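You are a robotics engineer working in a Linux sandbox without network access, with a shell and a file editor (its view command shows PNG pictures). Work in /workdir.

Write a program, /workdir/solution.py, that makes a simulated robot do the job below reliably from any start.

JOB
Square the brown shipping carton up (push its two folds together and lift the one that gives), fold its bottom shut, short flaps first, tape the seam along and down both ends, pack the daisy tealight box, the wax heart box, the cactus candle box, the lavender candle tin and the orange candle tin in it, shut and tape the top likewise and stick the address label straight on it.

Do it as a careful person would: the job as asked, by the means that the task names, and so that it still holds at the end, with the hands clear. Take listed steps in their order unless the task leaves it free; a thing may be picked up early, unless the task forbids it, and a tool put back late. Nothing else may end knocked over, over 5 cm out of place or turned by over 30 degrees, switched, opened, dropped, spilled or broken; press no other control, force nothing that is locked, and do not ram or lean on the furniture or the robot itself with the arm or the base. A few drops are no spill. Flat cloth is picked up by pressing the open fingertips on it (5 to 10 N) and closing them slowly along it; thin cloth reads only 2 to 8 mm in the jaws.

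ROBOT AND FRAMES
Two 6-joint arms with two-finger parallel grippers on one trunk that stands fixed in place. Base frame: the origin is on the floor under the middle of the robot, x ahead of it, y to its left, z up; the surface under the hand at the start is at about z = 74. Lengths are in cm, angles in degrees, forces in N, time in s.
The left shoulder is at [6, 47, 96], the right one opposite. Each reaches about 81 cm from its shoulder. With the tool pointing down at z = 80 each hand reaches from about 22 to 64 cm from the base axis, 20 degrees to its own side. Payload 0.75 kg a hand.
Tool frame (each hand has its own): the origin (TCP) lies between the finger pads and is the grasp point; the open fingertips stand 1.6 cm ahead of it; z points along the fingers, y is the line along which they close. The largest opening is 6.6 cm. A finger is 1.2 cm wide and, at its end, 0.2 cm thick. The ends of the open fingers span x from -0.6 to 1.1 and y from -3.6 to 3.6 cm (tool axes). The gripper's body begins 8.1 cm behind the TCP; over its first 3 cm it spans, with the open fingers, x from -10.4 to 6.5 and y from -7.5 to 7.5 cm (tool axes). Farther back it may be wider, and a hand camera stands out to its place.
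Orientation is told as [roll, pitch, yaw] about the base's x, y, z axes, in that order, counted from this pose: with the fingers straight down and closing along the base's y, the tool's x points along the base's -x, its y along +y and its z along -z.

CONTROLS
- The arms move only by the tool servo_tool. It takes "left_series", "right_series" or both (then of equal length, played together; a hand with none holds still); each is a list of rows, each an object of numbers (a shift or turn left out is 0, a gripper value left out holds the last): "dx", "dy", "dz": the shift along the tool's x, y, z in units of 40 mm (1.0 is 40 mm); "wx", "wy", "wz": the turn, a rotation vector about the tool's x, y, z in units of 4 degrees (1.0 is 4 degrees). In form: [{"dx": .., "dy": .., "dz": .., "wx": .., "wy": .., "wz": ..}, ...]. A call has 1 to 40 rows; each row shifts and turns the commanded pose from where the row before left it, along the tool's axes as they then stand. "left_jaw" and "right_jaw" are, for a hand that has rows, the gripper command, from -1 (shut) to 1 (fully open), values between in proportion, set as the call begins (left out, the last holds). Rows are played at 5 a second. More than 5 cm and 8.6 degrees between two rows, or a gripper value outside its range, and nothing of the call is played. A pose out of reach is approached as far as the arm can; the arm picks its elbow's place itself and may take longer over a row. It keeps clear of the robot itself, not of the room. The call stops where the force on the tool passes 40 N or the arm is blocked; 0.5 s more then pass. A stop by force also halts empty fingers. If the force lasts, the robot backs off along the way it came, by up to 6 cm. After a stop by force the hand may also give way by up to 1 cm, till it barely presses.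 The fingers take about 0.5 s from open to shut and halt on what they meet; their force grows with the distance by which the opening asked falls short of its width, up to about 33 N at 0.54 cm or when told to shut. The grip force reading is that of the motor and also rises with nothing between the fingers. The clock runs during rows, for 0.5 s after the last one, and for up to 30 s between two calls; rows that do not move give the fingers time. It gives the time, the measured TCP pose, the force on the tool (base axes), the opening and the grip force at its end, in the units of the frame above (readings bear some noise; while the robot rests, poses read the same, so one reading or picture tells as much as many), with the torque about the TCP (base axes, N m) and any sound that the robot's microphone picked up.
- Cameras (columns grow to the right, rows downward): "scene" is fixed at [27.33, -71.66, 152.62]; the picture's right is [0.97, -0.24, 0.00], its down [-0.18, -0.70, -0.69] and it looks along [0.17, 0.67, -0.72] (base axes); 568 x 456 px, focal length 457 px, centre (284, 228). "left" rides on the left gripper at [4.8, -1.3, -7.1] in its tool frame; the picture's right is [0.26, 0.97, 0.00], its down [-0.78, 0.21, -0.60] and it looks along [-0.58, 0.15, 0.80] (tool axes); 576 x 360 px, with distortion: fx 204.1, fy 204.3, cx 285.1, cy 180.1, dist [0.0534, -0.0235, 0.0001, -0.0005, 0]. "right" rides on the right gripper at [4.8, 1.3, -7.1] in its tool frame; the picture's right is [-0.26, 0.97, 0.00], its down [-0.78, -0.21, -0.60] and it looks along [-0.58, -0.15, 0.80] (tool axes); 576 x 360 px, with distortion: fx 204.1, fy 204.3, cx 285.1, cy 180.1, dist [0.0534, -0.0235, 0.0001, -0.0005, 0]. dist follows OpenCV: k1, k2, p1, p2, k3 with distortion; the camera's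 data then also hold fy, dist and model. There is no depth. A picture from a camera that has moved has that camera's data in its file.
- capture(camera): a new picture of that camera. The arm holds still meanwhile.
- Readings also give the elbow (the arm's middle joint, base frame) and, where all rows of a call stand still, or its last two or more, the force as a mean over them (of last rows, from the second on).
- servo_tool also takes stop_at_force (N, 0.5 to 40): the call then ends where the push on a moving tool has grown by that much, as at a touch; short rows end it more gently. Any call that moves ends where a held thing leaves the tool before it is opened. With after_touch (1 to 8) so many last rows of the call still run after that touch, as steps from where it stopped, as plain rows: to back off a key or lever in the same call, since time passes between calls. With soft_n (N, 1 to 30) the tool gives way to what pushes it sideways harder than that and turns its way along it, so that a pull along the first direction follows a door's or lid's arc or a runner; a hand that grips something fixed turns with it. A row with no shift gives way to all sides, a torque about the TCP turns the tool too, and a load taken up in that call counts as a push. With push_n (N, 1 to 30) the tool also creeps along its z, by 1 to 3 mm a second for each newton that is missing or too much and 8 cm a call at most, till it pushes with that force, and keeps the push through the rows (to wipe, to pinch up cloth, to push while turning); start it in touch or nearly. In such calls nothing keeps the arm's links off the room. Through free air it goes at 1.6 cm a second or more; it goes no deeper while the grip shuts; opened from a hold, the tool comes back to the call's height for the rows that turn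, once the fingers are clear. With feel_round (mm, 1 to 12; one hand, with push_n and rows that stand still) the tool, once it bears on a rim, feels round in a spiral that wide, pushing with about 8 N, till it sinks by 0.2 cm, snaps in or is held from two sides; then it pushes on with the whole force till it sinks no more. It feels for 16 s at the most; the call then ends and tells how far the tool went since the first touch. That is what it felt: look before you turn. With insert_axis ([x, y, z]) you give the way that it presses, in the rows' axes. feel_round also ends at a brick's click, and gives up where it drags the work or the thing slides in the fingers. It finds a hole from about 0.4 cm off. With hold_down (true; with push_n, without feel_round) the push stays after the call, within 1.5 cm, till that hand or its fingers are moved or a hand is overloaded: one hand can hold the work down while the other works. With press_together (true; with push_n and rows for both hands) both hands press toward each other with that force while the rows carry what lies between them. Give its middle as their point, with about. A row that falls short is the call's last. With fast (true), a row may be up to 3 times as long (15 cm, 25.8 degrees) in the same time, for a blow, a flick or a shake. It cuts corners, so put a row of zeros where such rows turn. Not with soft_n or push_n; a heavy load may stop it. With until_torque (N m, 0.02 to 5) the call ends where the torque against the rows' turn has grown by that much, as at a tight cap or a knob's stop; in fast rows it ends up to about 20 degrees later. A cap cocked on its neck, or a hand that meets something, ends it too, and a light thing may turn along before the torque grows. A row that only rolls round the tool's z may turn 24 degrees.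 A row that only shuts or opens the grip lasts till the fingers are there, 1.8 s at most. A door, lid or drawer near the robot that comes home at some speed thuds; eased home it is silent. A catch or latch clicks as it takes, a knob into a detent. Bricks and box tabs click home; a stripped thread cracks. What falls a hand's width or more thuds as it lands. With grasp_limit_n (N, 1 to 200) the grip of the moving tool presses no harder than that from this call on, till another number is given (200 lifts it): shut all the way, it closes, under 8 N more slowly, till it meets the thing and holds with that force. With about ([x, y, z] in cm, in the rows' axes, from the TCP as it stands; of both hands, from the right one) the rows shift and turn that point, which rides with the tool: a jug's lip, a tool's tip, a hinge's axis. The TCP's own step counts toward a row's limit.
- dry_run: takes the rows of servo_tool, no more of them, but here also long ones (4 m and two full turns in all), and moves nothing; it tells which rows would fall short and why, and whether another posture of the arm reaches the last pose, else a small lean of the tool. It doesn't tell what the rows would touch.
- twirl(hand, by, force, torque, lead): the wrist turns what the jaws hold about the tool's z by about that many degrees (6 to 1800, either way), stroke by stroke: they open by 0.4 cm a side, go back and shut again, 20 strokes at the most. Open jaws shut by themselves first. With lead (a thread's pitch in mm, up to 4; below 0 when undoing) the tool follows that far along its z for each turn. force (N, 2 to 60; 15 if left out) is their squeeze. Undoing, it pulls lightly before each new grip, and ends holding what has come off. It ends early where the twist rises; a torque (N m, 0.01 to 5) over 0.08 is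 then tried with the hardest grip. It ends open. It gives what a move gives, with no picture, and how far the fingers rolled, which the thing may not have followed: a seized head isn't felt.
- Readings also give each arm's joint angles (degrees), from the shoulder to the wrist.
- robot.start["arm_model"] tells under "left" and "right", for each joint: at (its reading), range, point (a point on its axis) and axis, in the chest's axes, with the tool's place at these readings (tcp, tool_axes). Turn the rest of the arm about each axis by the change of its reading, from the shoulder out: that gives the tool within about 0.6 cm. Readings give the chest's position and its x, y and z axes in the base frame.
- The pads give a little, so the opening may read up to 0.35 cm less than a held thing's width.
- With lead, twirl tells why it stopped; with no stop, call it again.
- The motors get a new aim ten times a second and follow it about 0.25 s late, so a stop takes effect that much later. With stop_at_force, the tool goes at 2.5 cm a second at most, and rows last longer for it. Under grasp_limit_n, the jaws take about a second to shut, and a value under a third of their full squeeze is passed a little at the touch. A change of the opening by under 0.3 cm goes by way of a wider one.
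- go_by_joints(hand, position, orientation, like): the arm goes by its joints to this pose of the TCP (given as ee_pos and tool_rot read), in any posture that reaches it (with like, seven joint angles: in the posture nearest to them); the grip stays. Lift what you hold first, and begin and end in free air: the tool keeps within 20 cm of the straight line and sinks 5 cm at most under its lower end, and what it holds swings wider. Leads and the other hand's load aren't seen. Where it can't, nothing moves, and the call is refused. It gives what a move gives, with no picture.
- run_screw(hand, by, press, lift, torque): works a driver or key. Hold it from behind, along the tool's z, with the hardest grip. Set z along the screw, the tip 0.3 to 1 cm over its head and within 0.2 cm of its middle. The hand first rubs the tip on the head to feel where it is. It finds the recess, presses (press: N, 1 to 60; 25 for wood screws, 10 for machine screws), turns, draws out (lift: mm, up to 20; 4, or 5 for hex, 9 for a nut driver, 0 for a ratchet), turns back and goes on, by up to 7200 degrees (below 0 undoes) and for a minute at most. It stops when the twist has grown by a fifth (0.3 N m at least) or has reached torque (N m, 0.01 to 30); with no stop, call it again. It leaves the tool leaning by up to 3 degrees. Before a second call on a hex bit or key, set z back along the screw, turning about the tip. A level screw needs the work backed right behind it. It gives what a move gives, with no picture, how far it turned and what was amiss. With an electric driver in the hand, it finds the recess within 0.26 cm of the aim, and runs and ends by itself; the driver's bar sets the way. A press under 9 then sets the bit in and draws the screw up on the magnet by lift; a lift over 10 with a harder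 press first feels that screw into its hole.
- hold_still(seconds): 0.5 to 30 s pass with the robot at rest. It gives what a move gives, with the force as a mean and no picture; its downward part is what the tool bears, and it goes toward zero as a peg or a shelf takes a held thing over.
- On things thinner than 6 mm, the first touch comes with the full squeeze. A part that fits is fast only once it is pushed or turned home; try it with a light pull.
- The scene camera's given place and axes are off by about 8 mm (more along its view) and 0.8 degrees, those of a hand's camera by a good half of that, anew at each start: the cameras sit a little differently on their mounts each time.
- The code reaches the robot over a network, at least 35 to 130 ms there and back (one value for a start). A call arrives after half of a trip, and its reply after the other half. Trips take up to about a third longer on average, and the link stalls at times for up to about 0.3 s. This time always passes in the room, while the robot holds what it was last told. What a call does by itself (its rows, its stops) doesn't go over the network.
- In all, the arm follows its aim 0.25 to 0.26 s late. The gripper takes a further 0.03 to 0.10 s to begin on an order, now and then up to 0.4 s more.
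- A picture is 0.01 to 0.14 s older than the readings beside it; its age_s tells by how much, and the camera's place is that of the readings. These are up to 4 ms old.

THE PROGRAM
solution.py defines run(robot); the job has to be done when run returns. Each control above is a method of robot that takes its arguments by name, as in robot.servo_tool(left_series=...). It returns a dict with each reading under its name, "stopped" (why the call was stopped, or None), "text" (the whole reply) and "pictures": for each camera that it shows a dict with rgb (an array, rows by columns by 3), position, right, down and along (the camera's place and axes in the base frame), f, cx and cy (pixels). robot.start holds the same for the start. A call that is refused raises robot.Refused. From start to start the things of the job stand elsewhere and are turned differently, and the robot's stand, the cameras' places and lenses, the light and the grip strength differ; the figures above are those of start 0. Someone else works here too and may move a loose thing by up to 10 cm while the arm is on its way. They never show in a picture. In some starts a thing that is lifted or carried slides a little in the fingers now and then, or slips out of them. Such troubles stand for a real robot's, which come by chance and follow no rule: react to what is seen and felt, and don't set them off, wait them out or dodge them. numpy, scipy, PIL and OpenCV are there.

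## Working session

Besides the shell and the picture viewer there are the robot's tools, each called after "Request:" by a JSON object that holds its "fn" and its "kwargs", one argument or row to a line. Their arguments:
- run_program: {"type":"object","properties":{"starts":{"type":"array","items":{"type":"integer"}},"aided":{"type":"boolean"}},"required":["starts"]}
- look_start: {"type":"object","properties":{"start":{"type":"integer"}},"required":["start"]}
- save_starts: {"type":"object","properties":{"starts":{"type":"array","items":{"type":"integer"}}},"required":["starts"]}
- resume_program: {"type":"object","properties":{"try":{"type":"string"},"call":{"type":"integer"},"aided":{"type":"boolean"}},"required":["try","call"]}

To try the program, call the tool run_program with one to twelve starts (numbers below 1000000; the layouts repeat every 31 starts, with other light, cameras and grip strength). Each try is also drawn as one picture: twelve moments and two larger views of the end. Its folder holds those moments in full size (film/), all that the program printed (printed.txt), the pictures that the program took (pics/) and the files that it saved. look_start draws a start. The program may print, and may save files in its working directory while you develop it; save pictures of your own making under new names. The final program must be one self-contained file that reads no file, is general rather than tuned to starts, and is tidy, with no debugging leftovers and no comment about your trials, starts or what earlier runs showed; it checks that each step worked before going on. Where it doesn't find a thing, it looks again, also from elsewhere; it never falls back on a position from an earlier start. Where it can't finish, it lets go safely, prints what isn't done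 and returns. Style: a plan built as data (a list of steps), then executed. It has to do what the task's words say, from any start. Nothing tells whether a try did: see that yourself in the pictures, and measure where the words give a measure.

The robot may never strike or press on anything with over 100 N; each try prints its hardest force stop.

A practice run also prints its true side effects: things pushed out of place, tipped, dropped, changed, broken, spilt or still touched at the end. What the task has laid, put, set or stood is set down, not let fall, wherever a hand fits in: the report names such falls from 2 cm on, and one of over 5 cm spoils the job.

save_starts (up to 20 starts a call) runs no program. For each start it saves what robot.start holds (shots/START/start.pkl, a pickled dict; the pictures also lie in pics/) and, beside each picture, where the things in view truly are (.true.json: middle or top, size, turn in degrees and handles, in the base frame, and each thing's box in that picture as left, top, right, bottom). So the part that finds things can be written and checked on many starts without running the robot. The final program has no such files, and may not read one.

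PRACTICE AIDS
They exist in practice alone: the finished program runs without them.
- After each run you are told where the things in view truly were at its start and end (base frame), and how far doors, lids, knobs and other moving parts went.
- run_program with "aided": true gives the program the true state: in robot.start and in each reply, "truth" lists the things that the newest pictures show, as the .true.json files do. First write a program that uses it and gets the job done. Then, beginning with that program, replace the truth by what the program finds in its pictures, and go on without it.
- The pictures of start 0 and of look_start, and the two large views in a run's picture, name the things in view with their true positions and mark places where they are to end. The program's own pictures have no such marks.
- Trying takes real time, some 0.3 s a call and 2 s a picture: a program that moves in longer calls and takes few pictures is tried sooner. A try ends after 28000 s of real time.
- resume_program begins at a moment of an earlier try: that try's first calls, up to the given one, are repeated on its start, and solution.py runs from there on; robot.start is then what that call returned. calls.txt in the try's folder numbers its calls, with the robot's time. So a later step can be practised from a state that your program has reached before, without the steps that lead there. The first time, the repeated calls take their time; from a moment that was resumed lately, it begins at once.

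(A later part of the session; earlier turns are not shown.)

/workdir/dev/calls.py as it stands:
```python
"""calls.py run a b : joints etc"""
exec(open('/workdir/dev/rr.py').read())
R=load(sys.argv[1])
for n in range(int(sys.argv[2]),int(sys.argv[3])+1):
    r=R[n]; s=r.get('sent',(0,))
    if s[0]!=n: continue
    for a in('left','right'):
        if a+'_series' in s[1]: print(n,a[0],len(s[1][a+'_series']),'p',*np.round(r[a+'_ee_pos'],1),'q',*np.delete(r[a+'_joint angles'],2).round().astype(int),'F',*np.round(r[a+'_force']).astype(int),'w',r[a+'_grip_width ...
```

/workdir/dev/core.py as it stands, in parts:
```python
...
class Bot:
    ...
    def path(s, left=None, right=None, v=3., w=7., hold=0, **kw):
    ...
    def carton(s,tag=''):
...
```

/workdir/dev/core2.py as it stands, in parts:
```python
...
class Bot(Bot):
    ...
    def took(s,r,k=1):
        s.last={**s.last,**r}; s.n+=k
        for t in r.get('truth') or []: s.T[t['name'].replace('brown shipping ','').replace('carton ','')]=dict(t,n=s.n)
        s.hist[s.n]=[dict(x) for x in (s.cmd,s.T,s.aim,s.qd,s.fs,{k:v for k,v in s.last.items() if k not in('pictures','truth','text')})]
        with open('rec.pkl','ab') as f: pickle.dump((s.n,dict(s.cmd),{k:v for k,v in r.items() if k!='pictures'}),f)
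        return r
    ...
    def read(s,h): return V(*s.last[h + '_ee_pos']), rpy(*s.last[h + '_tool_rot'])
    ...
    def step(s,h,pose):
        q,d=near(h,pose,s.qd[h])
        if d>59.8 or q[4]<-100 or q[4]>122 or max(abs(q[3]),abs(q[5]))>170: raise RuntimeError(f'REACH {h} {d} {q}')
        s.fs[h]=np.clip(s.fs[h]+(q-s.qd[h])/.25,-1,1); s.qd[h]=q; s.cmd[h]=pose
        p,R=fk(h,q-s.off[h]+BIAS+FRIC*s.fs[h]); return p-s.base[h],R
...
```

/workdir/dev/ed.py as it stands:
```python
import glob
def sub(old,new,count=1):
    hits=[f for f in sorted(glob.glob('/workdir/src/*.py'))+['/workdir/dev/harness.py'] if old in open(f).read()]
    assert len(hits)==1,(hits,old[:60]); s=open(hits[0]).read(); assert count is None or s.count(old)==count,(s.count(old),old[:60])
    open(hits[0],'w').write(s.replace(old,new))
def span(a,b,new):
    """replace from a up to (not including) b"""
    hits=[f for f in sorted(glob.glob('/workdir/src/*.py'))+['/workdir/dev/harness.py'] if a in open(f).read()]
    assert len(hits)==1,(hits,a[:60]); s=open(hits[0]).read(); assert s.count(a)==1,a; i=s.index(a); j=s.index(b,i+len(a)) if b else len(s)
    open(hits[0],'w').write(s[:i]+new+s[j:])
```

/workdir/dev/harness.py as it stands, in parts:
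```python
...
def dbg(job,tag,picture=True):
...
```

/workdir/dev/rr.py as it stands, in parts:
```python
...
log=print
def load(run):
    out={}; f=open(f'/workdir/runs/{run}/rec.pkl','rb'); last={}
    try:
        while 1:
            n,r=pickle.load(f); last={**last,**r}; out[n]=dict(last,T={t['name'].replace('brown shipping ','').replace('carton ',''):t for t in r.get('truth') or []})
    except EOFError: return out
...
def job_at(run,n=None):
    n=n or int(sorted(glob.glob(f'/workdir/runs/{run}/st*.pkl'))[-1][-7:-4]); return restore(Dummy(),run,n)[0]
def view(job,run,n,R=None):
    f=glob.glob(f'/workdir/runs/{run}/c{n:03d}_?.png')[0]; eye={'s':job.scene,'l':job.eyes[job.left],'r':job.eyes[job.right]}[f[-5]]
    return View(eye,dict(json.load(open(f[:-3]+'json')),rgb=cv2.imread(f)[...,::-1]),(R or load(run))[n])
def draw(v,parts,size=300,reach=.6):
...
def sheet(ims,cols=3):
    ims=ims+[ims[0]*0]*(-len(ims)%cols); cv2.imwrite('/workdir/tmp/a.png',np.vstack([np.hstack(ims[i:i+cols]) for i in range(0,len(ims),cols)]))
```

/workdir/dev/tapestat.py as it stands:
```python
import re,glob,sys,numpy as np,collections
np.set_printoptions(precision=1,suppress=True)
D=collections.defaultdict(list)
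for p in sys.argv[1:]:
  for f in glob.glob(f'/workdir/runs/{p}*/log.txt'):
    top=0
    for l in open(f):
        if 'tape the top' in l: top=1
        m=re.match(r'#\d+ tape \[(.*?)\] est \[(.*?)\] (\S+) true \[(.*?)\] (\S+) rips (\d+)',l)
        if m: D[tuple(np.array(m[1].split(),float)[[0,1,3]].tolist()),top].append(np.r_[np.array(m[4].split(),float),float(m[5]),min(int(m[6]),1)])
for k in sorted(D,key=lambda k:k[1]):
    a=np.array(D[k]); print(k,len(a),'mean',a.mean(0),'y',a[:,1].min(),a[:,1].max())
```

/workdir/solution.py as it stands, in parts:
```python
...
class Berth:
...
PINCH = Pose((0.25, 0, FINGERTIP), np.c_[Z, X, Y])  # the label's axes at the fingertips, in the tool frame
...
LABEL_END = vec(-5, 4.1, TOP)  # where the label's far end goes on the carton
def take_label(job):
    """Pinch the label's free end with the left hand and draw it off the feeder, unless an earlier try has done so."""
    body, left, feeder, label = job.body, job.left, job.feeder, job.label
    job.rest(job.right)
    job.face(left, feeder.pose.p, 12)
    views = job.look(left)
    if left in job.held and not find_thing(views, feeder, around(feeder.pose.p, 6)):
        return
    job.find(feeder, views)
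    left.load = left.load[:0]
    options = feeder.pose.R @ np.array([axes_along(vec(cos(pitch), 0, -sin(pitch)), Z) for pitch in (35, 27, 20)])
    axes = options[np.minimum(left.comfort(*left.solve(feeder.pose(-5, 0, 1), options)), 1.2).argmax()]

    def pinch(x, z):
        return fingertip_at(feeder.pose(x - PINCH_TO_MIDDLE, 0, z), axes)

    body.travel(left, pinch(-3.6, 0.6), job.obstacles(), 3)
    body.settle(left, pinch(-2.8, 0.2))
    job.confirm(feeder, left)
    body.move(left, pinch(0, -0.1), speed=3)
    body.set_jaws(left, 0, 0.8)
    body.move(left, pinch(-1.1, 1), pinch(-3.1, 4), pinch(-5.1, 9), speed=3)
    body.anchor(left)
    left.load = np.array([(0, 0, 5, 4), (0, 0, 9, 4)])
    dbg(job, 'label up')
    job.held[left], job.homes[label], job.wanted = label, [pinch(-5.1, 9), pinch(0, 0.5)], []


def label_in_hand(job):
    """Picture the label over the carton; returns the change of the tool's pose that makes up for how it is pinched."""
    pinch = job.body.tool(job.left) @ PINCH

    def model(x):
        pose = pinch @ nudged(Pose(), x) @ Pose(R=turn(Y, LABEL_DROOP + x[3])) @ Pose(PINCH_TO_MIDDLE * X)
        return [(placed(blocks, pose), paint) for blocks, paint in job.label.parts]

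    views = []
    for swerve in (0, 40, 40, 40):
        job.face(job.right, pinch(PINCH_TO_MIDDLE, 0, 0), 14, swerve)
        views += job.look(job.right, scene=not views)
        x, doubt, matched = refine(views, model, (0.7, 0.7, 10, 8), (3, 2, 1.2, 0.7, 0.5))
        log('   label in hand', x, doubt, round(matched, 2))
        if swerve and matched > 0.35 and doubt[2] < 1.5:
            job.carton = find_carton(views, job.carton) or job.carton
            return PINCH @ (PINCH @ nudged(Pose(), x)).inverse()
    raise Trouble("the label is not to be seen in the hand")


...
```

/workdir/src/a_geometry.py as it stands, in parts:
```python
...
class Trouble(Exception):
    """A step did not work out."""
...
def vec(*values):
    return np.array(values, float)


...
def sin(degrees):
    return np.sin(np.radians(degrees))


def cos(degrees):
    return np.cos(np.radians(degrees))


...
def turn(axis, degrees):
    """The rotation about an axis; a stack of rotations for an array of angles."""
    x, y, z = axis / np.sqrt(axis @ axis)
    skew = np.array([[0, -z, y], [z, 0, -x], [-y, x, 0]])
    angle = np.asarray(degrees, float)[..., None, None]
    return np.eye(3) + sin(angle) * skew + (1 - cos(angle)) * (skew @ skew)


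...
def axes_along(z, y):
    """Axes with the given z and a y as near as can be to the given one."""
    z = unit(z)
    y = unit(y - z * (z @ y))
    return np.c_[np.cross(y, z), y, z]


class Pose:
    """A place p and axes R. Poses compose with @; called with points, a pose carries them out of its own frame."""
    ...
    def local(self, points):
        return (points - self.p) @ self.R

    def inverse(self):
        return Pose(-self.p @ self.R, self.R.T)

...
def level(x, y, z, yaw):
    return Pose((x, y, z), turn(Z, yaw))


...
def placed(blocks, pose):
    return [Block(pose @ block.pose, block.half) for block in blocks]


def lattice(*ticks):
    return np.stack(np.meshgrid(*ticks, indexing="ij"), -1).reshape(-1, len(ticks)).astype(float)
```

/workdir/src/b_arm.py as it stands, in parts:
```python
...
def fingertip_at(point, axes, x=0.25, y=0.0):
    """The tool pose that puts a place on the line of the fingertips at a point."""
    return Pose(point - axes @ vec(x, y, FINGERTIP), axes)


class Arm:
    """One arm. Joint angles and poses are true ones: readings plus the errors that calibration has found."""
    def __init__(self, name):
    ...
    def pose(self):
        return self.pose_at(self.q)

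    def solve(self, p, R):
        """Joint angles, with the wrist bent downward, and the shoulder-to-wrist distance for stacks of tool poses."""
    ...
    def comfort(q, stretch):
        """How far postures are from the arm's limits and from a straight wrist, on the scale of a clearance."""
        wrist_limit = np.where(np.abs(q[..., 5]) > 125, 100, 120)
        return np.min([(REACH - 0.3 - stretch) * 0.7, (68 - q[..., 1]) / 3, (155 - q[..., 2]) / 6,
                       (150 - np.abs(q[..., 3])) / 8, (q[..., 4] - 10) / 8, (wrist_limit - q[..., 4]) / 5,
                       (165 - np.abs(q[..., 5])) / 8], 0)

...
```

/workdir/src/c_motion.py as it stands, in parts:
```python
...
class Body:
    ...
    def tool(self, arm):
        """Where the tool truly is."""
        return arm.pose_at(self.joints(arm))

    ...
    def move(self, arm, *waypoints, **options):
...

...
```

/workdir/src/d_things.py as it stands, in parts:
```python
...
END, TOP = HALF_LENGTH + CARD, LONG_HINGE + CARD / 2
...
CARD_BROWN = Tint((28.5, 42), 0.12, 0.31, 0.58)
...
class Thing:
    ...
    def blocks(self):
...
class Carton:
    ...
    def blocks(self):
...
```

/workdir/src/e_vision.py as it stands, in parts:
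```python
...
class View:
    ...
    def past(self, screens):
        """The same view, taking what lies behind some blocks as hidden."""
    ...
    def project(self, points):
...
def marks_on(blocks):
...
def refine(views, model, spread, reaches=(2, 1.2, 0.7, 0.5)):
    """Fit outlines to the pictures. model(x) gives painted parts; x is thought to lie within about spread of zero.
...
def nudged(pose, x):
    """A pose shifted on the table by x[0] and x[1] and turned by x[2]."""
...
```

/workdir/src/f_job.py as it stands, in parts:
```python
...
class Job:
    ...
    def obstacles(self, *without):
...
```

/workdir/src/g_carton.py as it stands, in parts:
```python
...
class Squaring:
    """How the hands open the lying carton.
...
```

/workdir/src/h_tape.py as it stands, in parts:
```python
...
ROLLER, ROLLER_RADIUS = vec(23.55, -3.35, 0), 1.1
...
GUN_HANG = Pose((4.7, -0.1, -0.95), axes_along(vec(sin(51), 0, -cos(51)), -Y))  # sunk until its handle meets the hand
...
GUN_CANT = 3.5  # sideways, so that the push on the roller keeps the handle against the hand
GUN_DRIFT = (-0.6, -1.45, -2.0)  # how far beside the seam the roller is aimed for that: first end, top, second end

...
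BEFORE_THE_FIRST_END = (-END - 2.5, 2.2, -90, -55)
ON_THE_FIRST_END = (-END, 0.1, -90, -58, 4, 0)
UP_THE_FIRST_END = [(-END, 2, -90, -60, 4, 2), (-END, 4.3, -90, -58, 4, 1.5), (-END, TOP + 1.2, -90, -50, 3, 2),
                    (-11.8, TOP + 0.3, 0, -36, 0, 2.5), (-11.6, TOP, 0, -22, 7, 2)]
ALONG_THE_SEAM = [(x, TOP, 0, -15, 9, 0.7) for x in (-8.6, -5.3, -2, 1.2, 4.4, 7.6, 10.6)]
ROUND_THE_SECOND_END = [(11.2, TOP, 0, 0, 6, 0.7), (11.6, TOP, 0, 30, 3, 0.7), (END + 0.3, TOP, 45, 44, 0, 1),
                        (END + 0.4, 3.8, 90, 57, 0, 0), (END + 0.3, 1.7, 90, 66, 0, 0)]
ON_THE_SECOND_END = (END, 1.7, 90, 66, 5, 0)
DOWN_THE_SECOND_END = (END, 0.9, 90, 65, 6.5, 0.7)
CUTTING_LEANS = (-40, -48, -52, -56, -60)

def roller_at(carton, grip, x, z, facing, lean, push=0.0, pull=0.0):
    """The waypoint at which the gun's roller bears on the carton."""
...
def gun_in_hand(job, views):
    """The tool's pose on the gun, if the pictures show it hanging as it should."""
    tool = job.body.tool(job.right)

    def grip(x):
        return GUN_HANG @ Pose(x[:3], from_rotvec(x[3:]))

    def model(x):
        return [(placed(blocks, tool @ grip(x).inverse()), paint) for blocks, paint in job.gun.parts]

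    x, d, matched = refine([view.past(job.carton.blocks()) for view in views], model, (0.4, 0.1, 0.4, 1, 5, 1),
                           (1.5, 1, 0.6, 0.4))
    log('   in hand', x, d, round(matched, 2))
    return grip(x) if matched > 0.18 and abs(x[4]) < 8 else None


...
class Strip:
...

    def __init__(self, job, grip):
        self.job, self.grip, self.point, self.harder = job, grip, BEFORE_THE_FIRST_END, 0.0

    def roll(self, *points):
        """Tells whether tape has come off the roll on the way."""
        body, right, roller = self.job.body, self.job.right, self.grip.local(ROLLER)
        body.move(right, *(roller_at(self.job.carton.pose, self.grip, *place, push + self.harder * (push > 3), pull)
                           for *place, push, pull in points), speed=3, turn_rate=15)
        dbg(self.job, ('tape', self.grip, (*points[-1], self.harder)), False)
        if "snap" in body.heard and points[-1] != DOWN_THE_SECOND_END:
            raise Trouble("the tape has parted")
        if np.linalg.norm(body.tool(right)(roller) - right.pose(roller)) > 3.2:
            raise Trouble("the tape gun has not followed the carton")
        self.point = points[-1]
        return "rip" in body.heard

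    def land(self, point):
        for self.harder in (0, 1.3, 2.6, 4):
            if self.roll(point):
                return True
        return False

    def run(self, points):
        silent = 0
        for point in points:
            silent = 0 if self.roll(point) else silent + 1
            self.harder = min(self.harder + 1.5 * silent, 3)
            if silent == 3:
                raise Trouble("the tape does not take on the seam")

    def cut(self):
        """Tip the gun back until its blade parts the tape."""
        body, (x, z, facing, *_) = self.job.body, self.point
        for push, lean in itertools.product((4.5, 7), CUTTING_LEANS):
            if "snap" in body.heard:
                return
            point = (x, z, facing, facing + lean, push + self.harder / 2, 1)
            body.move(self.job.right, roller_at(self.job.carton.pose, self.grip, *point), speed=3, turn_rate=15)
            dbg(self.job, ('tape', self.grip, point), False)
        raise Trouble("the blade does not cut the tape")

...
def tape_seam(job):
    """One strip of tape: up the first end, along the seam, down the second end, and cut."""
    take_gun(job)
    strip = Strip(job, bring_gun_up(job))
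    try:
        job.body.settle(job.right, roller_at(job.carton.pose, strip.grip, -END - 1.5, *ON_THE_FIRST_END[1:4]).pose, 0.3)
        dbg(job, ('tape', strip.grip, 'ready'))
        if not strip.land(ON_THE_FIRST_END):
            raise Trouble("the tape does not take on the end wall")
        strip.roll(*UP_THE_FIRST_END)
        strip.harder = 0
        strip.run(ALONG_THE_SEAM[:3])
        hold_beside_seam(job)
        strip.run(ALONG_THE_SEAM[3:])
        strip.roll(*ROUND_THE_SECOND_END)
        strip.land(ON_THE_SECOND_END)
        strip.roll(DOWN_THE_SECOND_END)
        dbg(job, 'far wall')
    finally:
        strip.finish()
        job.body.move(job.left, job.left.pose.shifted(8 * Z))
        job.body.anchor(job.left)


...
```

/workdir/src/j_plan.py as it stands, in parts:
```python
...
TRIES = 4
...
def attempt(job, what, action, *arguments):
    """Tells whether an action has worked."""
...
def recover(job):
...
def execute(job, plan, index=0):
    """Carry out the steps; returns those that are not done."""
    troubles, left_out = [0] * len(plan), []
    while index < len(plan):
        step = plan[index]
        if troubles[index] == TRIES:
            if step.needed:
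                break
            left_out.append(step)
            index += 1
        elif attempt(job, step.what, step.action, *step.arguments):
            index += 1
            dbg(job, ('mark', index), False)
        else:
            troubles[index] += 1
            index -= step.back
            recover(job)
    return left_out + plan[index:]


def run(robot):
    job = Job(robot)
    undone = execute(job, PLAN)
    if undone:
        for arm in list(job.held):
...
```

```bash
cd /workdir; python3 dev/tapestat.py 081 | grep -E '^\(\((-12.4|12.6|12.4, [01].[79], 6|-11.6)'; awk '/mark 608/{f=1} f' runs/081_start33/log.txt | grep ' tape \[' | head -4 | sed -E 's/ +/ /g'; cat > tmp/t.py <<'EOF'
exec(open('/workdir/dev/rr.py').read())
ims=[]
for run,s,ns in (('081_start31',115,(128,129,130)),('081_start51',650,(664,665,666))):
    job=job_at(run,s); R=load(run); print([os.path.basename(f) for f in sorted(glob.glob(f'/workdir/runs/{run}/c???_?.png')) if abs(int(f[-9:-6])-ns[1])<5])
    job.body.reading=R[ns[0]]; tool=job.body.tool(job.right)
    for n in ns:
        v=view(job,run,n,R); ims.append(draw(v,[(placed(b,tool@GUN_HANG.inverse()),p) for b,p in job.gun.parts]+[(job.carton.blocks(),CARD_BROWN)],size=250,reach=1))
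sheet(ims,3)
EOF
python3 tmp/t.py
```

```text
((-12.4, 0.1, -58.0), 0) 11 mean [-13.5   0.2  -0.3 -55.    0.6] y -0.5 1.6
((-11.6, 5.2, -22.0), 0) 7 mean [-11.1  -0.3   6.4 -23.4   1. ] y -1.1 0.8
((12.6, 1.7, 66.0), 0) 6 mean [13.7 -0.9  1.9 64.   0.3] y -1.5 0.1
((12.4, 1.7, 66.0), 0) 6 mean [13.6 -0.4  1.1 62.8  1. ] y -0.9 0.6
((12.4, 0.9, 65.0), 0) 6 mean [13.6 -0.2  0.2 60.   0.5] y -0.9 0.9
((-12.4, 0.1, -58.0), 1) 12 mean [-13.5   1.    0.3 -56.8   0.7] y -0.7 2.2
((-11.6, 5.2, -22.0), 1) 8 mean [-10.9   0.2   6.5 -23.6   1. ] y -0.8 1.0
((12.6, 1.7, 66.0), 1) 6 mean [13.5 -0.1  1.7 64.7  0. ] y -1.1 0.8
((12.4, 1.7, 66.0), 1) 6 mean [13.5  0.4  0.8 62.   1. ] y -0.9 2.1
((12.4, 0.9, 65.0), 1) 6 mean [13.6  0.7 -0.2 59.8  0.5] y -0.8 2.7
#625 tape [-12.4 0.1 -90. -58. 4. 0. 0. ] est [-13.7 -0.6 0.8] -58 true [-13.6 -0.7 0.2] -57 rips 1 
#626 tape [-11.6 5.2 0. -22. 7. 2. 0. ] est [-11.2 -1.1 6.6] -23 true [-10.8 -0.8 6.4] -23 rips 2 
#627 tape [ -8.6 5.2 0. -15. 9. 0.7 0. ] est [-9. -1.1 6.5] -14 true [-8.3 -0.2 6.5] -16 rips 1 
#628 tape [ -5.3 5.2 0. -15. 9. 0.7 0. ] est [-5.9 -1.2 6.5] -14 true [-5.2 -0.2 6.5] -16 rips 1 
['c127_s.png', 'c128_l.png', 'c129_r.png', 'c130_s.png']
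['c665_s.png', 'c666_l.png', 'c667_r.png', 'c669_s.png']Traceback (most recent call last):
  File "/workdir/tmp/t.py", line 7, in <module>
    v=view(job,run,n,R); ims.append(draw(v,[(placed(b,tool@GUN_HANG.inverse()),p) for b,p in job.gun.parts]+[(job.carton.blocks(),CARD_BROWN)],size=250,reach=1))
  File "<string>", line 16, in view
IndexError: list index out of range
```

View /workdir/tmp/a.png

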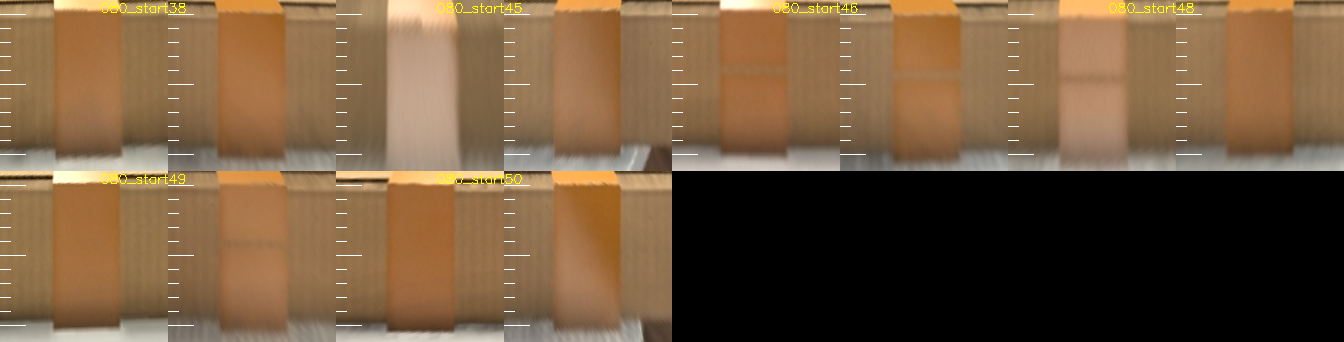

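```bash
cd /workdir; sed -i 's/(128,129,130)/(127,128,129)/; s/(664,665,666)/(665,666,667)/' tmp/t.py; python3 tmp/t.py
```

```text
['c127_s.png', 'c128_l.png', 'c129_r.png', 'c130_s.png']
['c665_s.png', 'c666_l.png', 'c667_r.png', 'c669_s.png']
```

View /workdir/tmp/a.png

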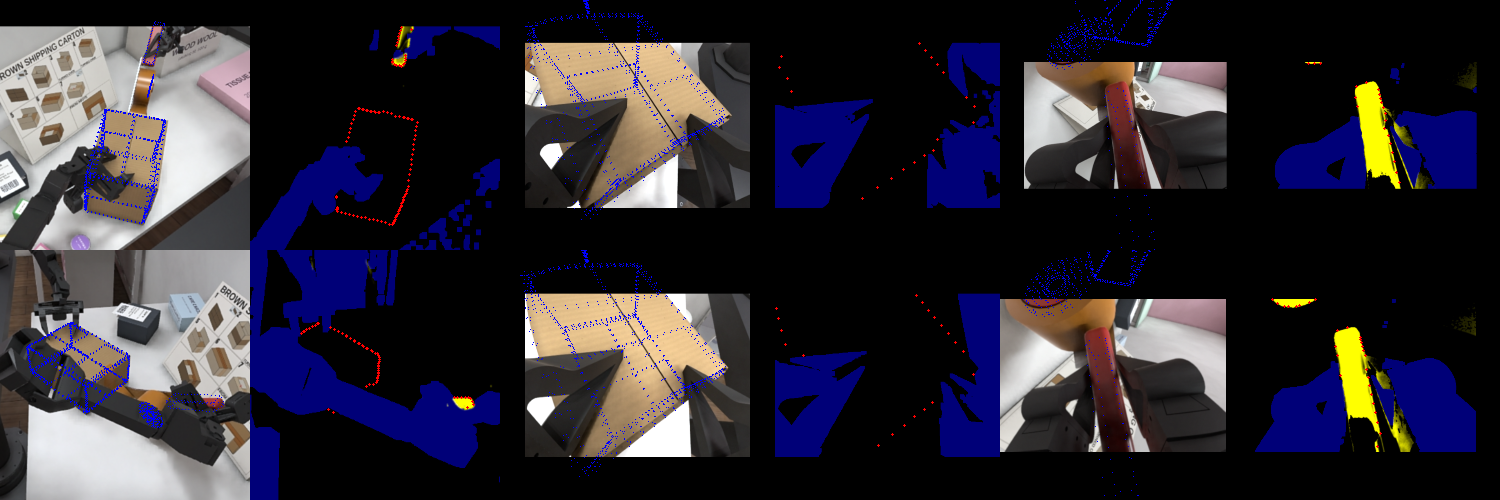

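```bash
cd /workdir; cat > tmp/t.py <<'EOF'
exec(open('/workdir/dev/rr.py').read())
import re
rows=[]; cases=[]
for f in sorted(glob.glob('/workdir/runs/07[89]*/log.txt')+glob.glob('/workdir/runs/08*/log.txt')):
    cur=None
    for l in open(f):
        if m:=re.match(r'== mark (\d+)',l): s=int(m[1])
        if m:=re.match(r'#\d+ hang \[(.*?)\] \[(.*?)\]',l): hang=np.array((m[1]+' '+m[2]).split(),float)
        if m:=re.match(r'#(\d+) tape ready est \[(.*?)\] (\S+) true \[(.*?)\] (\S+)',l):
            cur={'r':np.array(m[4].split(),float)-np.array(m[2].split(),float)}; cases.append((f.split('/')[-2],s,int(m[1]),np.array(m[4].split(),float),float(m[5]),hang))
        if m:=re.match(r'#(\d+) !!TROUBLE the tape gun sits',l): cases.append((f.split('/')[-2],s,int(m[1]),None,None,hang))
        m=re.match(r'#\d+ tape \[(.*?)\] est \[(.*?)\] (\S+) true \[(.*?)\] (\S+) rips (\d+)',l)
        if m and cur:
            x=float(m[1].split()[0]); cur.setdefault(x,np.array(m[4].split(),float)[1])
            if x==12.4: rows.append([*cur['r'],cur[-12.4],cur[-5.3],cur[7.6],cur[12.4]]); cur=None
rows=np.array(rows); print(len(rows),rows.mean(0),rows.std(0)); print(np.corrcoef(rows[:,3:].T))
pickle.dump(cases,open('/workdir/tmp/cases.pkl','wb'))
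ims=[]
for run,s,n,*_ in cases[::5][:12]:
    f=[f for f in sorted(glob.glob(f'/workdir/runs/{run}/c???_r.png')) if int(f[-9:-6])<n][-1]; k=int(f[-9:-6])
    job=job_at(run,s); R=load(run); job.body.reading=R[k]; v=view(job,run,k,R); im=cv2.imread(f)
    for b,p in job.gun.parts:
        for q in v.project(marks_on(placed(b,job.body.tool(job.right)@GUN_HANG.inverse()))): cv2.circle(im,tuple(np.int32(np.clip(q,-9,999)).tolist()),2,(255,0,0),-1)
    ims.append(im[:300,170:400])
sheet(ims,6)
EOF
python3 tmp/t.py
```

```text
50 [ 0.05  0.51 -0.03 -0.08  0.25  0.36  0.21] [0.27 0.72 0.18 0.67 0.65 0.64 1.04]
[[1.   0.67 0.63 0.49]
 [0.67 1.   0.96 0.74]
 [0.63 0.96 1.   0.78]
 [0.49 0.74 0.78 1.  ]]
```

View /workdir/tmp/a.png

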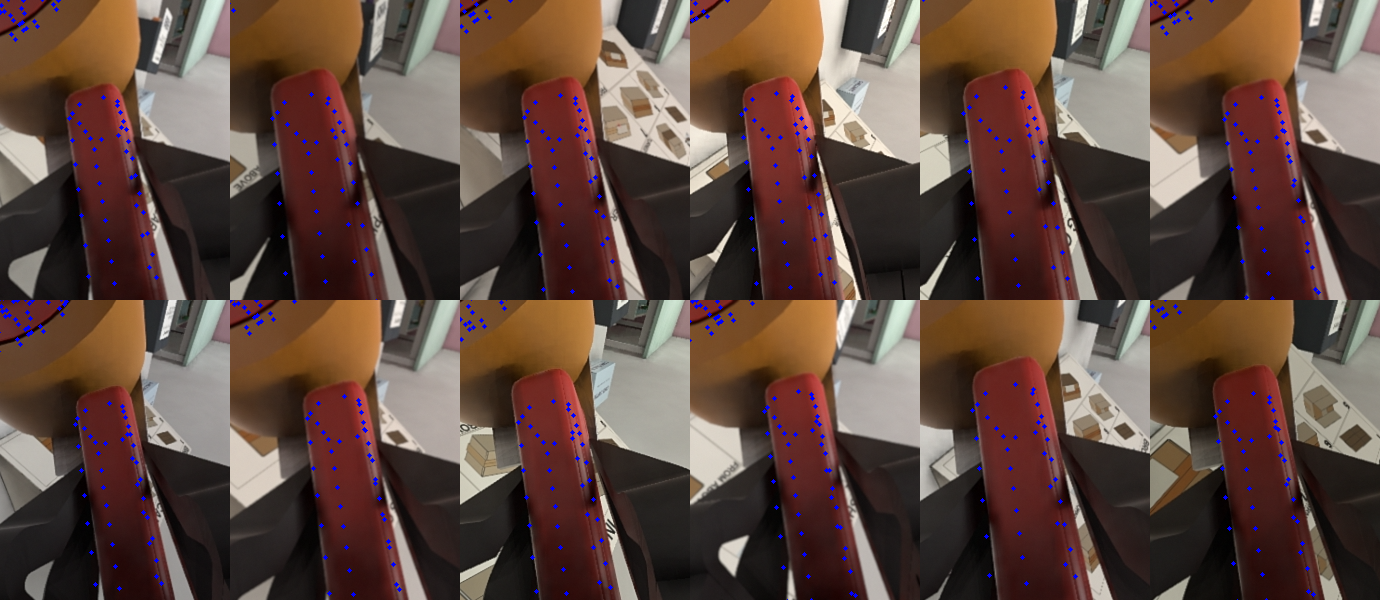

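```bash
cd /workdir; cat > tmp/e.py <<'EOF'
exec(open('/workdir/dev/ed.py').read())
sub('ON_THE_FIRST_END = (-END, 0.1,','ON_THE_FIRST_END = (-END, 0.45,')
sub('(END + 0.3, 1.7, 90, 66, 0, 0)]','(END + 0.3, 1.9, 90, 66, 0, 0)]')
sub('ON_THE_SECOND_END = (END, 1.7,','ON_THE_SECOND_END = (END, 1.9,')
sub('DOWN_THE_SECOND_END = (END, 0.9,','DOWN_THE_SECOND_END = (END, 1.2,')
sub('GUN_DRIFT = (-0.6, -1.45, -2.0) ','GUN_DRIFT = (-0.6, -1.6, -2.0) ')
sub('(-11.8, TOP + 0.3, 0, -36, 0, 2.5), (-11.6, TOP, 0, -22, 7, 2)','(-11.4, TOP + 0.5, 0, -36, 0, 2.5), (-11.2, TOP, 0, -22, 7, 2)')
sub('''CUTTING_LEANS =''','''SECOND_TRIES = ((1.5, 0), (2, -1.3), (2, 1.3), (4, 0))  # how much harder, and how far to the side
CUTTING_LEANS =''')
sub('''    x, d, matched = refine([view.past(job.carton.blocks()) for view in views], model, (0.4, 0.1, 0.4, 1, 5, 1),
                           (1.5, 1, 0.6, 0.4))
    log('   in hand', x, d, round(matched, 2))
    return grip(x) if matched > 0.18 and abs(x[4]) < 8 else None''','''    x = refine([view.past(job.carton.blocks()) for view in views], model, (0.4, 0.1, 0.4, 1, 5, 1), (1.5, 1, 0.6, 0.4))[0]
    log('   in hand', x)
    return grip(x) if abs(x[4]) < 9 else None''')
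span('''    def __init__(self, job, grip):''','''    def cut(self):''','''    def __init__(self, job, grip):
        self.job, self.grip, self.point = job, grip, BEFORE_THE_FIRST_END
        self.harder = self.aside = 0.0

    def guide(self, *points):
        seam = self.job.carton.pose @ Pose(self.aside * Y)
        self.job.body.move(self.job.right, *(roller_at(seam, self.grip, *point) for point in points), speed=3, turn_rate=15)
        dbg(self.job, ('tape', self.grip, (*points[-1], self.aside)), False)

    def roll(self, *points):
        """Tells whether tape has come off the roll on the way. It may part only at the very ends of the strip."""
        body, right, roller = self.job.body, self.job.right, self.grip.local(ROLLER)
        self.guide(*((*place, push + self.harder * (push > 3), pull) for *place, push, pull in points))
        if "snap" in body.heard and points[-1][1] > 2.5:
            raise Trouble("the tape has parted")
        if np.linalg.norm(body.tool(right)(roller) - right.pose(roller)) > 3.2:
            raise Trouble("the tape gun has not followed the carton")
        self.point = points[-1]
        return "rip" in body.heard

    def stick(self, point):
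        """Roll to a point; if the tape does not take, lift the roller and set it down again. Tells whether it took."""
        if self.roll(point):
            return True
        (x, z, facing, lean, push, pull), aimed = point, self.aside
        for harder, aside in SECOND_TRIES:
            self.harder, self.aside, z = harder, aimed + aside, z + 0.3 * abs(sin(facing))
            if self.roll((x + sin(facing), z + cos(facing), facing, lean, 0, pull), (x, z, facing, lean, push, pull)):
                return True
        return False

    def run(self, points):
        if not all(map(self.stick, points)):
            raise Trouble("the tape does not take on the seam")

''')
span('''        body, (x, z, facing, *_) = self.job.body, self.point
        for push, lean in''','''        raise Trouble("the blade''','''        x, z, facing, *_ = self.point
        for push, lean in itertools.product((4.5, 7), CUTTING_LEANS):
            if "snap" in self.job.body.heard:
                return
            self.guide((x, z, facing, facing + lean, push + self.harder / 2, 1))
''')
sub('if not strip.land(ON_THE_FIRST_END)','if not strip.stick(ON_THE_FIRST_END)')
sub('strip.land(ON_THE_SECOND_END)','strip.stick(ON_THE_SECOND_END)')
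sub('''        strip.roll(*UP_THE_FIRST_END)
''','''        strip.roll(UP_THE_FIRST_END)
        strip.roll(*ROUND_THE_FIRST_END)
''')
sub('''UP_THE_FIRST_END = [(-END, 2, -90, -60, 4, 2), (-END, 4.3, -90, -58, 4, 1.5), (-END, TOP + 1.2, -90, -50, 3, 2),
                    (-11.4''','''UP_THE_FIRST_END = (-END, 2, -90, -60, 4, 2)
ROUND_THE_FIRST_END = [(-END, 4.3, -90, -58, 4, 1.5), (-END, TOP + 1.2, -90, -50, 3, 2),
                       (-11.4''')
span('''        if troubles[index] == TRIES:''','''    return left_out''','''        if attempt(job, step.what, step.action, *step.arguments):
            index += 1
            dbg(job, ('mark', index), False)
            continue
        recover(job)
        troubles[index] += 1
        if troubles[index] < TRIES:
            index -= step.back
        elif step.needed:
            break
        else:
            left_out.append(step)
            index += 1
''')
EOF
python3 tmp/e.py; sed -n '/def solve/,/def softness/p' src/b_arm.py; grep -n -A3 'def fingertip_at' src/*.py; cat > tmp/t.py <<'EOF'
exec(open('/workdir/dev/rr.py').read())
left=Arm('left')
for s in range(31):
    T={}
    for c in('scene','left','right'): T.update({t['name']:t for t in json.load(open(f'/workdir/shots/{s}/pics/000_{c}.true.json'))})
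    t=T.get('address label')
    if not t: print(s,'?'); continue
    P=level(*t['centre'],t['yaw']+90); o=[]
    for sw in (0,12,-12):
      for pitch in (35,27,20):
        R=P.R@turn(Z,sw)@axes_along(vec(cos(pitch),0,-sin(pitch)),Z)
        o.append(left.comfort(*left.solve(np.array([fingertip_at(P(x-3.9,0,z),R).p for x,z in((-3.6,.6),(0,0),(-3.1,4),(-5.1,9))]),R)).min())
    if o[0]<1.2: print(s,P.p[:2],round(P.yaw),np.round(o,1))
EOF
python3 tmp/t.py
```

```text
    def solve(self, p, R):
        """Joint angles, with the wrist bent downward, and the shoulder-to-wrist distance for stacks of tool poses."""
        wrist = p - HAND * R[..., 2] - self.shoulder
        stretch = np.linalg.norm(wrist, axis=-1)
        heading = atan2(wrist[..., 1], wrist[..., 0])
        bend = np.degrees(np.arccos(np.clip(
            (stretch ** 2 - UPPER_ARM ** 2 - FOREARM ** 2) / (2 * UPPER_ARM * FOREARM), -1, 1)))
        lean = (atan2(np.hypot(wrist[..., 0], wrist[..., 1]), wrist[..., 2])
                - atan2(FOREARM * sin(bend), UPPER_ARM + FOREARM * cos(bend)))
        rest = np.swapaxes(turn(Z, heading) @ turn(Y, lean + bend), -1, -2) @ R
        return np.stack([self.sign * heading, lean - ELBOW_KINK, bend + ELBOW_KINK,
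                         self.sign * atan2(rest[..., 1, 2], rest[..., 0, 2]),
                         np.degrees(np.arccos(np.clip(rest[..., 2, 2], -1, 1))),
                         self.sign * atan2(rest[..., 2, 1], -rest[..., 2, 0])], -1), stretch

    def joints_for(self, pose, like=None):
        """Joint angles for a pose; with like, in that one of the wrist's two postures which is nearer to these."""
        q, stretch = self.solve(pose.p, pose.R)
        if like is not None:
            flipped = vec(*q[:3], wrap(q[3] + 180), -q[4], wrap(q[5] + 180))
            q = min(q, flipped, key=lambda option: np.abs(option - like).sum())
        if stretch > REACH or (q < JOINT_LOW).any() or (q > JOINT_HIGH).any():
            raise Trouble(f"the {self.name} arm does not reach {pose.p.round(1)} (joints {q.round()})")
        return q

    @staticmethod
    def comfort(q, stretch):
        """How far postures are from the arm's limits and from a straight wrist, on the scale of a clearance."""
        wrist_limit = np.where(np.abs(q[..., 5]) > 125, 100, 120)
        return np.min([(REACH - 0.3 - stretch) * 0.7, (68 - q[..., 1]) / 3, (155 - q[..., 2]) / 6,
                       (150 - np.abs(q[..., 3])) / 8, (q[..., 4] - 10) / 8, (wrist_limit - q[..., 4]) / 5,
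                       (165 - np.abs(q[..., 5])) / 8], 0)

    def give_for(self, q, force, moment):
        """How far beyond q the joints must be commanded for the tool to exert a force and a moment."""
        _, wrist, tool = self.links(q + np.r_[np.zeros((1, 6)), np.eye(6) * 0.01])
        places = (wrist + HAND * tool[..., 2]) / 100
        work = (places[1:] - places[0]) @ force + np.radians(to_rotvec(tool[1:] @ tool[0].T)) @ moment
        return work / np.radians(0.01) / STIFFNESS

    def softness(self, q):
src/b_arm.py:13:def fingertip_at(point, axes, x=0.25, y=0.0):
src/b_arm.py-14-    """The tool pose that puts a place on the line of the fingertips at a point."""
src/b_arm.py-15-    return Pose(point - axes @ vec(x, y, FINGERTIP), axes)
src/b_arm.py-16-Traceback (most recent call last):
  File "/workdir/tmp/t.py", line 5, in <module>
    for c in('scene','left','right'): T.update({t['name']:t for t in json.load(open(f'/workdir/shots/{s}/pics/000_{c}.true.json'))})
                                                ~^^^^^^^^
TypeError: string indices must be integers, not 'str'
```

```bash
cd /workdir; sed -i "s/true.json'))})/true.json'))['things']})/" tmp/t.py; python3 tmp/t.py
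```

```text
3 [64.4 18.6] -15 [ 0.7  0.3 -0.4  2.1  3.   2.6 -3.7 -3.7 -3.7]
5 [62.6  7.5] 18 [ 0.3 -0.1 -0.8 -4.2 -5.  -5.7  2.8  3.1  2.4]
13 [55.6 11.6] -30 [-1.1 -1.8 -2.1  1.6  1.6  0.9 -1.5 -2.1 -2.4]
20 [60.1  4.8] -36 [-2.  -2.8 -3.   0.8  1.4  0.4 -0.5 -0.2 -1. ]
```

```bash
cd /workdir; cat > tmp/e.py <<'EOF'
exec(open('/workdir/dev/ed.py').read())
span('''    options = feeder.pose.R @ np.array([axes_along(vec(cos(pitch)''','''    def pinch(x, z):''','''    swings, pitches = lattice((0, 6, -6, 12, -12, 18, -18), (35, 27, 20)).T
    options = feeder.pose.R @ turn(Z, swings) @ turn(Y, pitches) @ PINCH.R.T
    ease = np.min([left.comfort(*left.solve(feeder.pose(spot), options)) for spot in ((-5, 0, 1), (-10, 0, 10))], 0)
    axes = options[(np.minimum(ease, 1) - np.abs(swings) / 30 + pitches / 40).argmax()]

''')
sub('''    pinch = job.body.tool(job.left) @ PINCH

    def model(x):
        pose = pinch @ nudged(Pose(), x) @''','''    pinch = job.body.tool(job.left) @ PINCH
    askew = level(0, 0, 0, job.feeder.pose.yaw - (job.homes[job.label][-1] @ PINCH).yaw)

    def model(x):
        pose = pinch @ nudged(askew, x) @''')
sub('return PINCH @ (PINCH @ nudged(Pose(), x)).inverse()','return PINCH @ (PINCH @ nudged(askew, x)).inverse()')
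EOF
python3 tmp/e.py; cat > tmp/t.py <<'EOF'
exec(open('/workdir/dev/rr.py').read())
left=Arm('left'); laying=axes_along(-X - 0.85 * Z, Z); pose=level(40,-17,79.2,129)
for sw in(-18,-12,0,12,18):
    am=PINCH@(PINCH@level(0,0,0,-sw)).inverse()
    print(sw,[round(float(left.comfort(*left.solve(P.p,P.R))),1) for P in (pose@fingertip_at(LABEL_END+9.5*vec(cos(a),0,sin(a)),laying)@am for a in(55,25,4))])
EOF
python3 tmp/t.py; awk '/mark 44/{f=1} f' runs/081_start40/log.txt | grep -vE 'find|carton [01]' | head -32 | sed -E 's/ +/ /g' | cut -c1-150;  python3 dev/calls.py 081_start40 72 77
```

```text
-18 [1.8, 1.0, 0.4]
-12 [1.7, 1.0, 0.2]
0 [1.0, 2.1, 1.6]
12 [-0.3, 2.0, 2.8]
18 [-1.2, 1.1, 1.9]
== mark 44 t=110.8 cpu=7 next 2: make room for the carton
 squaring place 0.0 [0. 0.] 0
 spot [47.5 10.5 75.9] 315 1.5 1.4
 grasp left lavend [45. 1.] 1.5 20
#52 down lavend l 20 in tool [-0.1 -0.1 1.6] in carton [ 30.5 -1.3 -10.1] yaw 43 tilt 0 w 6.58 lag [-0.3 0.1 -0.2] d=[-0.5 0.1 0. ] dyaw=-1
 state d=[-0.5 0.1 0. ] dyaw=-1 tilt 0 lW 2 B:0,?,0,0 T:0,?,0,?
== mark 58 t=139.2 cpu=8 next 3: lay the flat carton within reach
 squaring place 0.0 [0. 0.] 0
 state d=[-0.5 0.1 0. ] dyaw=-1 tilt 0 lW 2 rW 2 B:0,-0,0,0 T:0,?,0,0
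== mark 63 t=145.0 cpu=9 next 4: square the carton up
 ease 0.56
 popped 6 [-0.3 0.6 -0.2] [ 0. -1. 0.9]
 popped 10 [-0.4 0.6 -0.2] [ 0. -1. 0.9]
#77 !!TROUBLE a move ended early: stopped in row 5 (left hand) square_up/<genexpr>/buckle/together/stroke/play d=[0.5 0.5 1.7] dyaw=-1 tilt 8 lW 2 rW 
 squaring place 0.0 [0. 0.] 0
 state lW 2 B:0,-0,0,0 T:0,?,0,?
== mark 97 t=213.8 cpu=14 next 3: lay the flat carton within reach
 squaring place 0.0 [0. 0.] 0
 state d=[-0.5 0. 0. ] dyaw=-0 tilt 0 lW 2 rW 2 B:0,-0,0,0 T:0,?,0,?
== mark 102 t=221.6 cpu=16 next 4: square the carton up
 ease 0.56
 popped 6 [-0.3 0.4 -0.2] [-0. -1.2 0.8]
 popped 10 [-0.5 0.4 -0.2] [-0.2 -1.2 0.8]
#116 !!TROUBLE a move ended early: stopped in row 5 (left hand) square_up/<genexpr>/buckle/together/stroke/play d=[0.3 0.4 1.7] dyaw=-1 tilt 8 lW 2 rW
 squaring place 0.0 [0. 0.] 0
 state lW 2 B:0,-0,0,0 T:0,?,-0,?
== mark 136 t=289.1 cpu=21 next 3: lay the flat carton within reach
 squaring place 0.0 [0. 0.] 0
 state d=[-0.5 -0. 0. ] dyaw=-1 tilt 0 lW 2 rW 2 B:0,-0,0,0 T:0,?,-0,?
== mark 141 t=296.4 cpu=22 next 4: square the carton up
 ease 0.56
 popped 6 [-0.5 0.6 -0.2] [ 0.4 -0.8 1.2]
72 l 18 p 37.9 -9.5 76.1 q 58 57 61 16 33 65 F 7 -5 4 w 0.01
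72 r 18 p 49.1 -49.1 86.1 q -2 24 97 -1 61 76 F 13 -17 0 w 6.58
73 l 11 p 38.0 -9.9 76.1 q 58 60 55 13 39 69 F -9 16 19 w 0.01
73 r 11 p 50.7 -53.0 75.8 q -8 38 94 0 49 70 F -10 2 3 w 6.58
74 l 26 p 37.8 -9.6 76.1 q 58 58 57 14 38 68 F 7 -3 8 w 0.01
74 r 26 p 49.7 -50.3 79.2 q -4 33 96 0 53 74 F 9 -14 -5 w 6.58
75 l 18 p 37.8 -9.5 76.1 q 58 57 61 16 34 65 F 4 1 8 w 0.01
75 r 18 p 49.1 -49.1 86.1 q -2 24 97 -1 60 76 F 11 -18 0 w 6.58
76 l 11 p 37.8 -9.6 76.1 q 58 58 59 16 36 66 F 7 -8 2 w 0.01
76 r 11 p 49.3 -50.1 81.9 q -4 29 97 -1 57 76 F 8 -2 -5 w 6.58
```

```bash
cd /workdir; cat > tmp/t.py <<'EOF'
exec(open('/workdir/dev/rr.py').read())
import re
def show(run,s,ns):
    R=load(run); job=job_at(run,s); w=Squaring(job,job.carton,job.obstacles(job.carton))
    for n in ns:
        T=R[n]['T']; job.body.reading=R[n]; L=job.body.tool(job.left); Rr=job.body.tool(job.right)
        print(n,T.get('left wall',{}).get('now'),T['carton']['tilt'],w.ground.local(vec(*T['carton']['centre'])).round(1),'Ltip',w.ground.local(L(.25,0,1.6)).round(1),(L.R[:,2]@w.ground.R).round(2),'Rtip',w.ground.local(Rr(.25,0,1.6)).round(1))
show('081_start40',63,range(69,77)); show('081_start40',141,range(147,152))
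EOF
python3 tmp/t.py; grep -h popped runs/07[89]*/log.txt runs/08*/log.txt | sed -E 's/ +/ /g' | sort | awk '{printf "%s;", $0}' | sed 's/ popped//g'
```

```text
69 2.0 0 [10.5  0.1  0.2] Ltip [24.3  0.  -0.2] [-0.45  0.   -0.89] Rtip [-19.5   0.2  -0.1]
70 2.0 0 [10.5  0.1  0.2] Ltip [24.3  0.  -0.2] [-0.45  0.   -0.89] Rtip [-19.5   0.2  -0.1]
71 2.0 5 [12.4  0.2  1.2] Ltip [24.8  0.2 -0.1] [-0.45  0.01 -0.9 ] Rtip [-16.7  -0.1   3.5]
72 2.0 14 [12.9  0.3  3.2] Ltip [24.9  0.1 -0.1] [-0.49  0.01 -0.87] Rtip [-15.3   0.3  10.4]
73 2.0 0 [12.   0.   0.2] Ltip [24.5 -0.  -0.2] [-0.44  0.   -0.9 ] Rtip [-19.5  -0.2   0.1]
74 2.0 5 [12.4  0.3  1.1] Ltip [24.9  0.2 -0.1] [-0.45  0.01 -0.89] Rtip [-16.6   0.    3.5]
75 2.0 14 [12.8  0.4  3.2] Ltip [24.9  0.3 -0.1] [-0.48  0.01 -0.87] Rtip [-15.4   0.3  10.4]
76 2.0 8 [12.5  0.5  1.9] Ltip [24.8  0.2 -0.1] [-0.47  0.01 -0.88] Rtip [-16.2   0.5   6.2]
147 2.0 0 [10.5 -0.   0.2] Ltip [24.4  0.1 -0.1] [-0.45  0.   -0.89] Rtip [-19.6   0.2   0.2]
148 2.0 0 [10.5 -0.   0.2] Ltip [24.5  0.1 -0.2] [-0.45  0.   -0.89] Rtip [-19.6   0.1   0.2]
149 2.0 5 [12.4  0.4  1.1] Ltip [24.7  0.2 -0.1] [-0.45  0.01 -0.89] Rtip [-16.6   0.1   3.7]
150 2.0 15 [12.9  0.4  3.2] Ltip [24.9  0.3 -0.2] [-0.49  0.01 -0.87] Rtip [-15.3  -0.2  10.7]
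151 2.0 0 [12.2  0.3  0.2] Ltip [24.7  0.2 -0.3] [-0.44  0.01 -0.9 ] Rtip [-19.7  -0.2   0.4]
 10 [-0.4 0.6 -0.2] [ 0. -1. 0.9]; 10 [-0.5 0.4 -0.2] [-0.2 -1.2 0.8]; 10 [-0.6 0.5 -0.2] [-0.1 0.7 0.6]; 10 [0.2 0.6 0. ] [ 0.4 -1.4 0.4]; 13 [-0.1 0.2 0.1] [0.4 0. 0.7]; 6 [-0.1 -0.2 -0.1] [0.2 0.4 0.8]; 6 [-0.2 0.1 0. ] [0.1 0.5 0.7]; 6 [-0.2 0.2 -0. ] [0.3 0.5 1.2]; 6 [-0.2 0.2 -0.2] [-0. 0.5 0.6]; 6 [-0.3 -0.1 0.1] [0.5 0.2 0.9]; 6 [-0.3 0.1 0. ] [0.3 0.5 1.1]; 6 [-0.3 0.2 0.1] [0.4 0.2 0.8]; 6 [-0.3 0.3 -0. ] [-0.5 0.5 0.3]; 6 [-0.3 0.3 -0. ] [0.4 0.6 0.6]; 6 [-0.3 0.3 -0.1] [0.4 0.4 0.6]; 6 [-0.3 0.4 -0.2] [-0. -1.2 0.8]; 6 [-0.3 0.6 -0.2] [ 0. -1. 0.9]; 6 [-0.4 -0. -0.2] [0.4 0.3 0.5]; 6 [-0.4 0.2 -0.1] [0.1 0.6 0.6]; 6 [-0.4 0.2 0.1] [0.1 0.4 0.5]; 6 [-0.4 0.3 -0.1] [0.4 0.4 0.7]; 6 [-0.4 0.3 0. ] [0.2 0.2 0.5]; 6 [-0.5 0.1 -0.1] [0.3 0.5 0.7]; 6 [-0.5 0.2 -0.1] [0.2 0.5 0.6]; 6 [-0.5 0.6 -0.2] [ 0.4 -0.8 1.2]; 6 [-0.6 -0.1 -0. ] [0.2 0.6 1. ]; 6 [-0.6 0.1 -0. ] [-0. 0.4 0.5]; 6 [-0.6 0.2 -0.1] [0.2 0.7 0.6]; 6 [-0.6 0.2 -0.3] [0.2 0.6 0.7]; 6 [-0.7 -0.1 0. ] [0.2 0.6 1. ]; 6 [0.1 0.4 0.1] [ 0.2 -1.6 0.3];#102 d=[ 0.5 -0.6 2.7] dyaw=0 tilt 13 lW 2 rW 2 B:0,-0,0,? T:1,0,-1,? lag [-0.3 0.1 -0. ] [ 0.2 -1.9 0.3];#134 d=[ 0.1 -0.4 0. ] dyaw=1 tilt 1 lW 38 rW 38 B:0,0,1,0 T:3,0,-1,? lag [-0.3 0. -0. ] [0.5 0.1 0.7];#56 d=[ 0.2 -0.7 0. ] dyaw=-0 tilt 0 lW 38 B:-0,?,1,0 T:0,?,0,0 lag [-0.5 0.2 -0. ] [0. 0.4 0.5];#70 d=[-0.3 1.1 0. ] dyaw=1 tilt 0 lW 38 B:0,?,1,0 T:0,?,0,0 lag [-0.3 0.1 -0.1] [0.4 0.3 0.7];#70 d=[0.8 0. 2.8] dyaw=2 tilt 13 lW 2 rW 2 B:0,-0,?,? T:0,-0,0,? lag [-0.1 0.3 0. ] [ 0.1 -1.6 0.5];#71 d=[0.3 0.2 0. ] dyaw=1 tilt 0 lW 38 B:0,?,0,0 T:0,?,0,0 lag [-0.1 0.1 0. ] [0.4 0.1 0.7];#72 d=[ 0.4 -0.1 0. ] dyaw=2 tilt 0 lW 40 rW 40 B:0,-0,?,0 T:0,?,0,? lag [-0.2 0.1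 0. ] [0.2 0.5 1. ];#74 d=[0. 0.5 0. ] dyaw=2 tilt 0 lW 39 B:0,?,0,0 T:0,?,0,0 lag [-0.4 0.1 -0. ] [0.2 0.5 0.9];#93 d=[-0. -0.3 0. ] dyaw=1 tilt 0 lW 38 rW 38 B:0,-0,0,? T:0,?,0,? lag [-0.2 0.2 0. ] [0.4 0.3 0.8];
```

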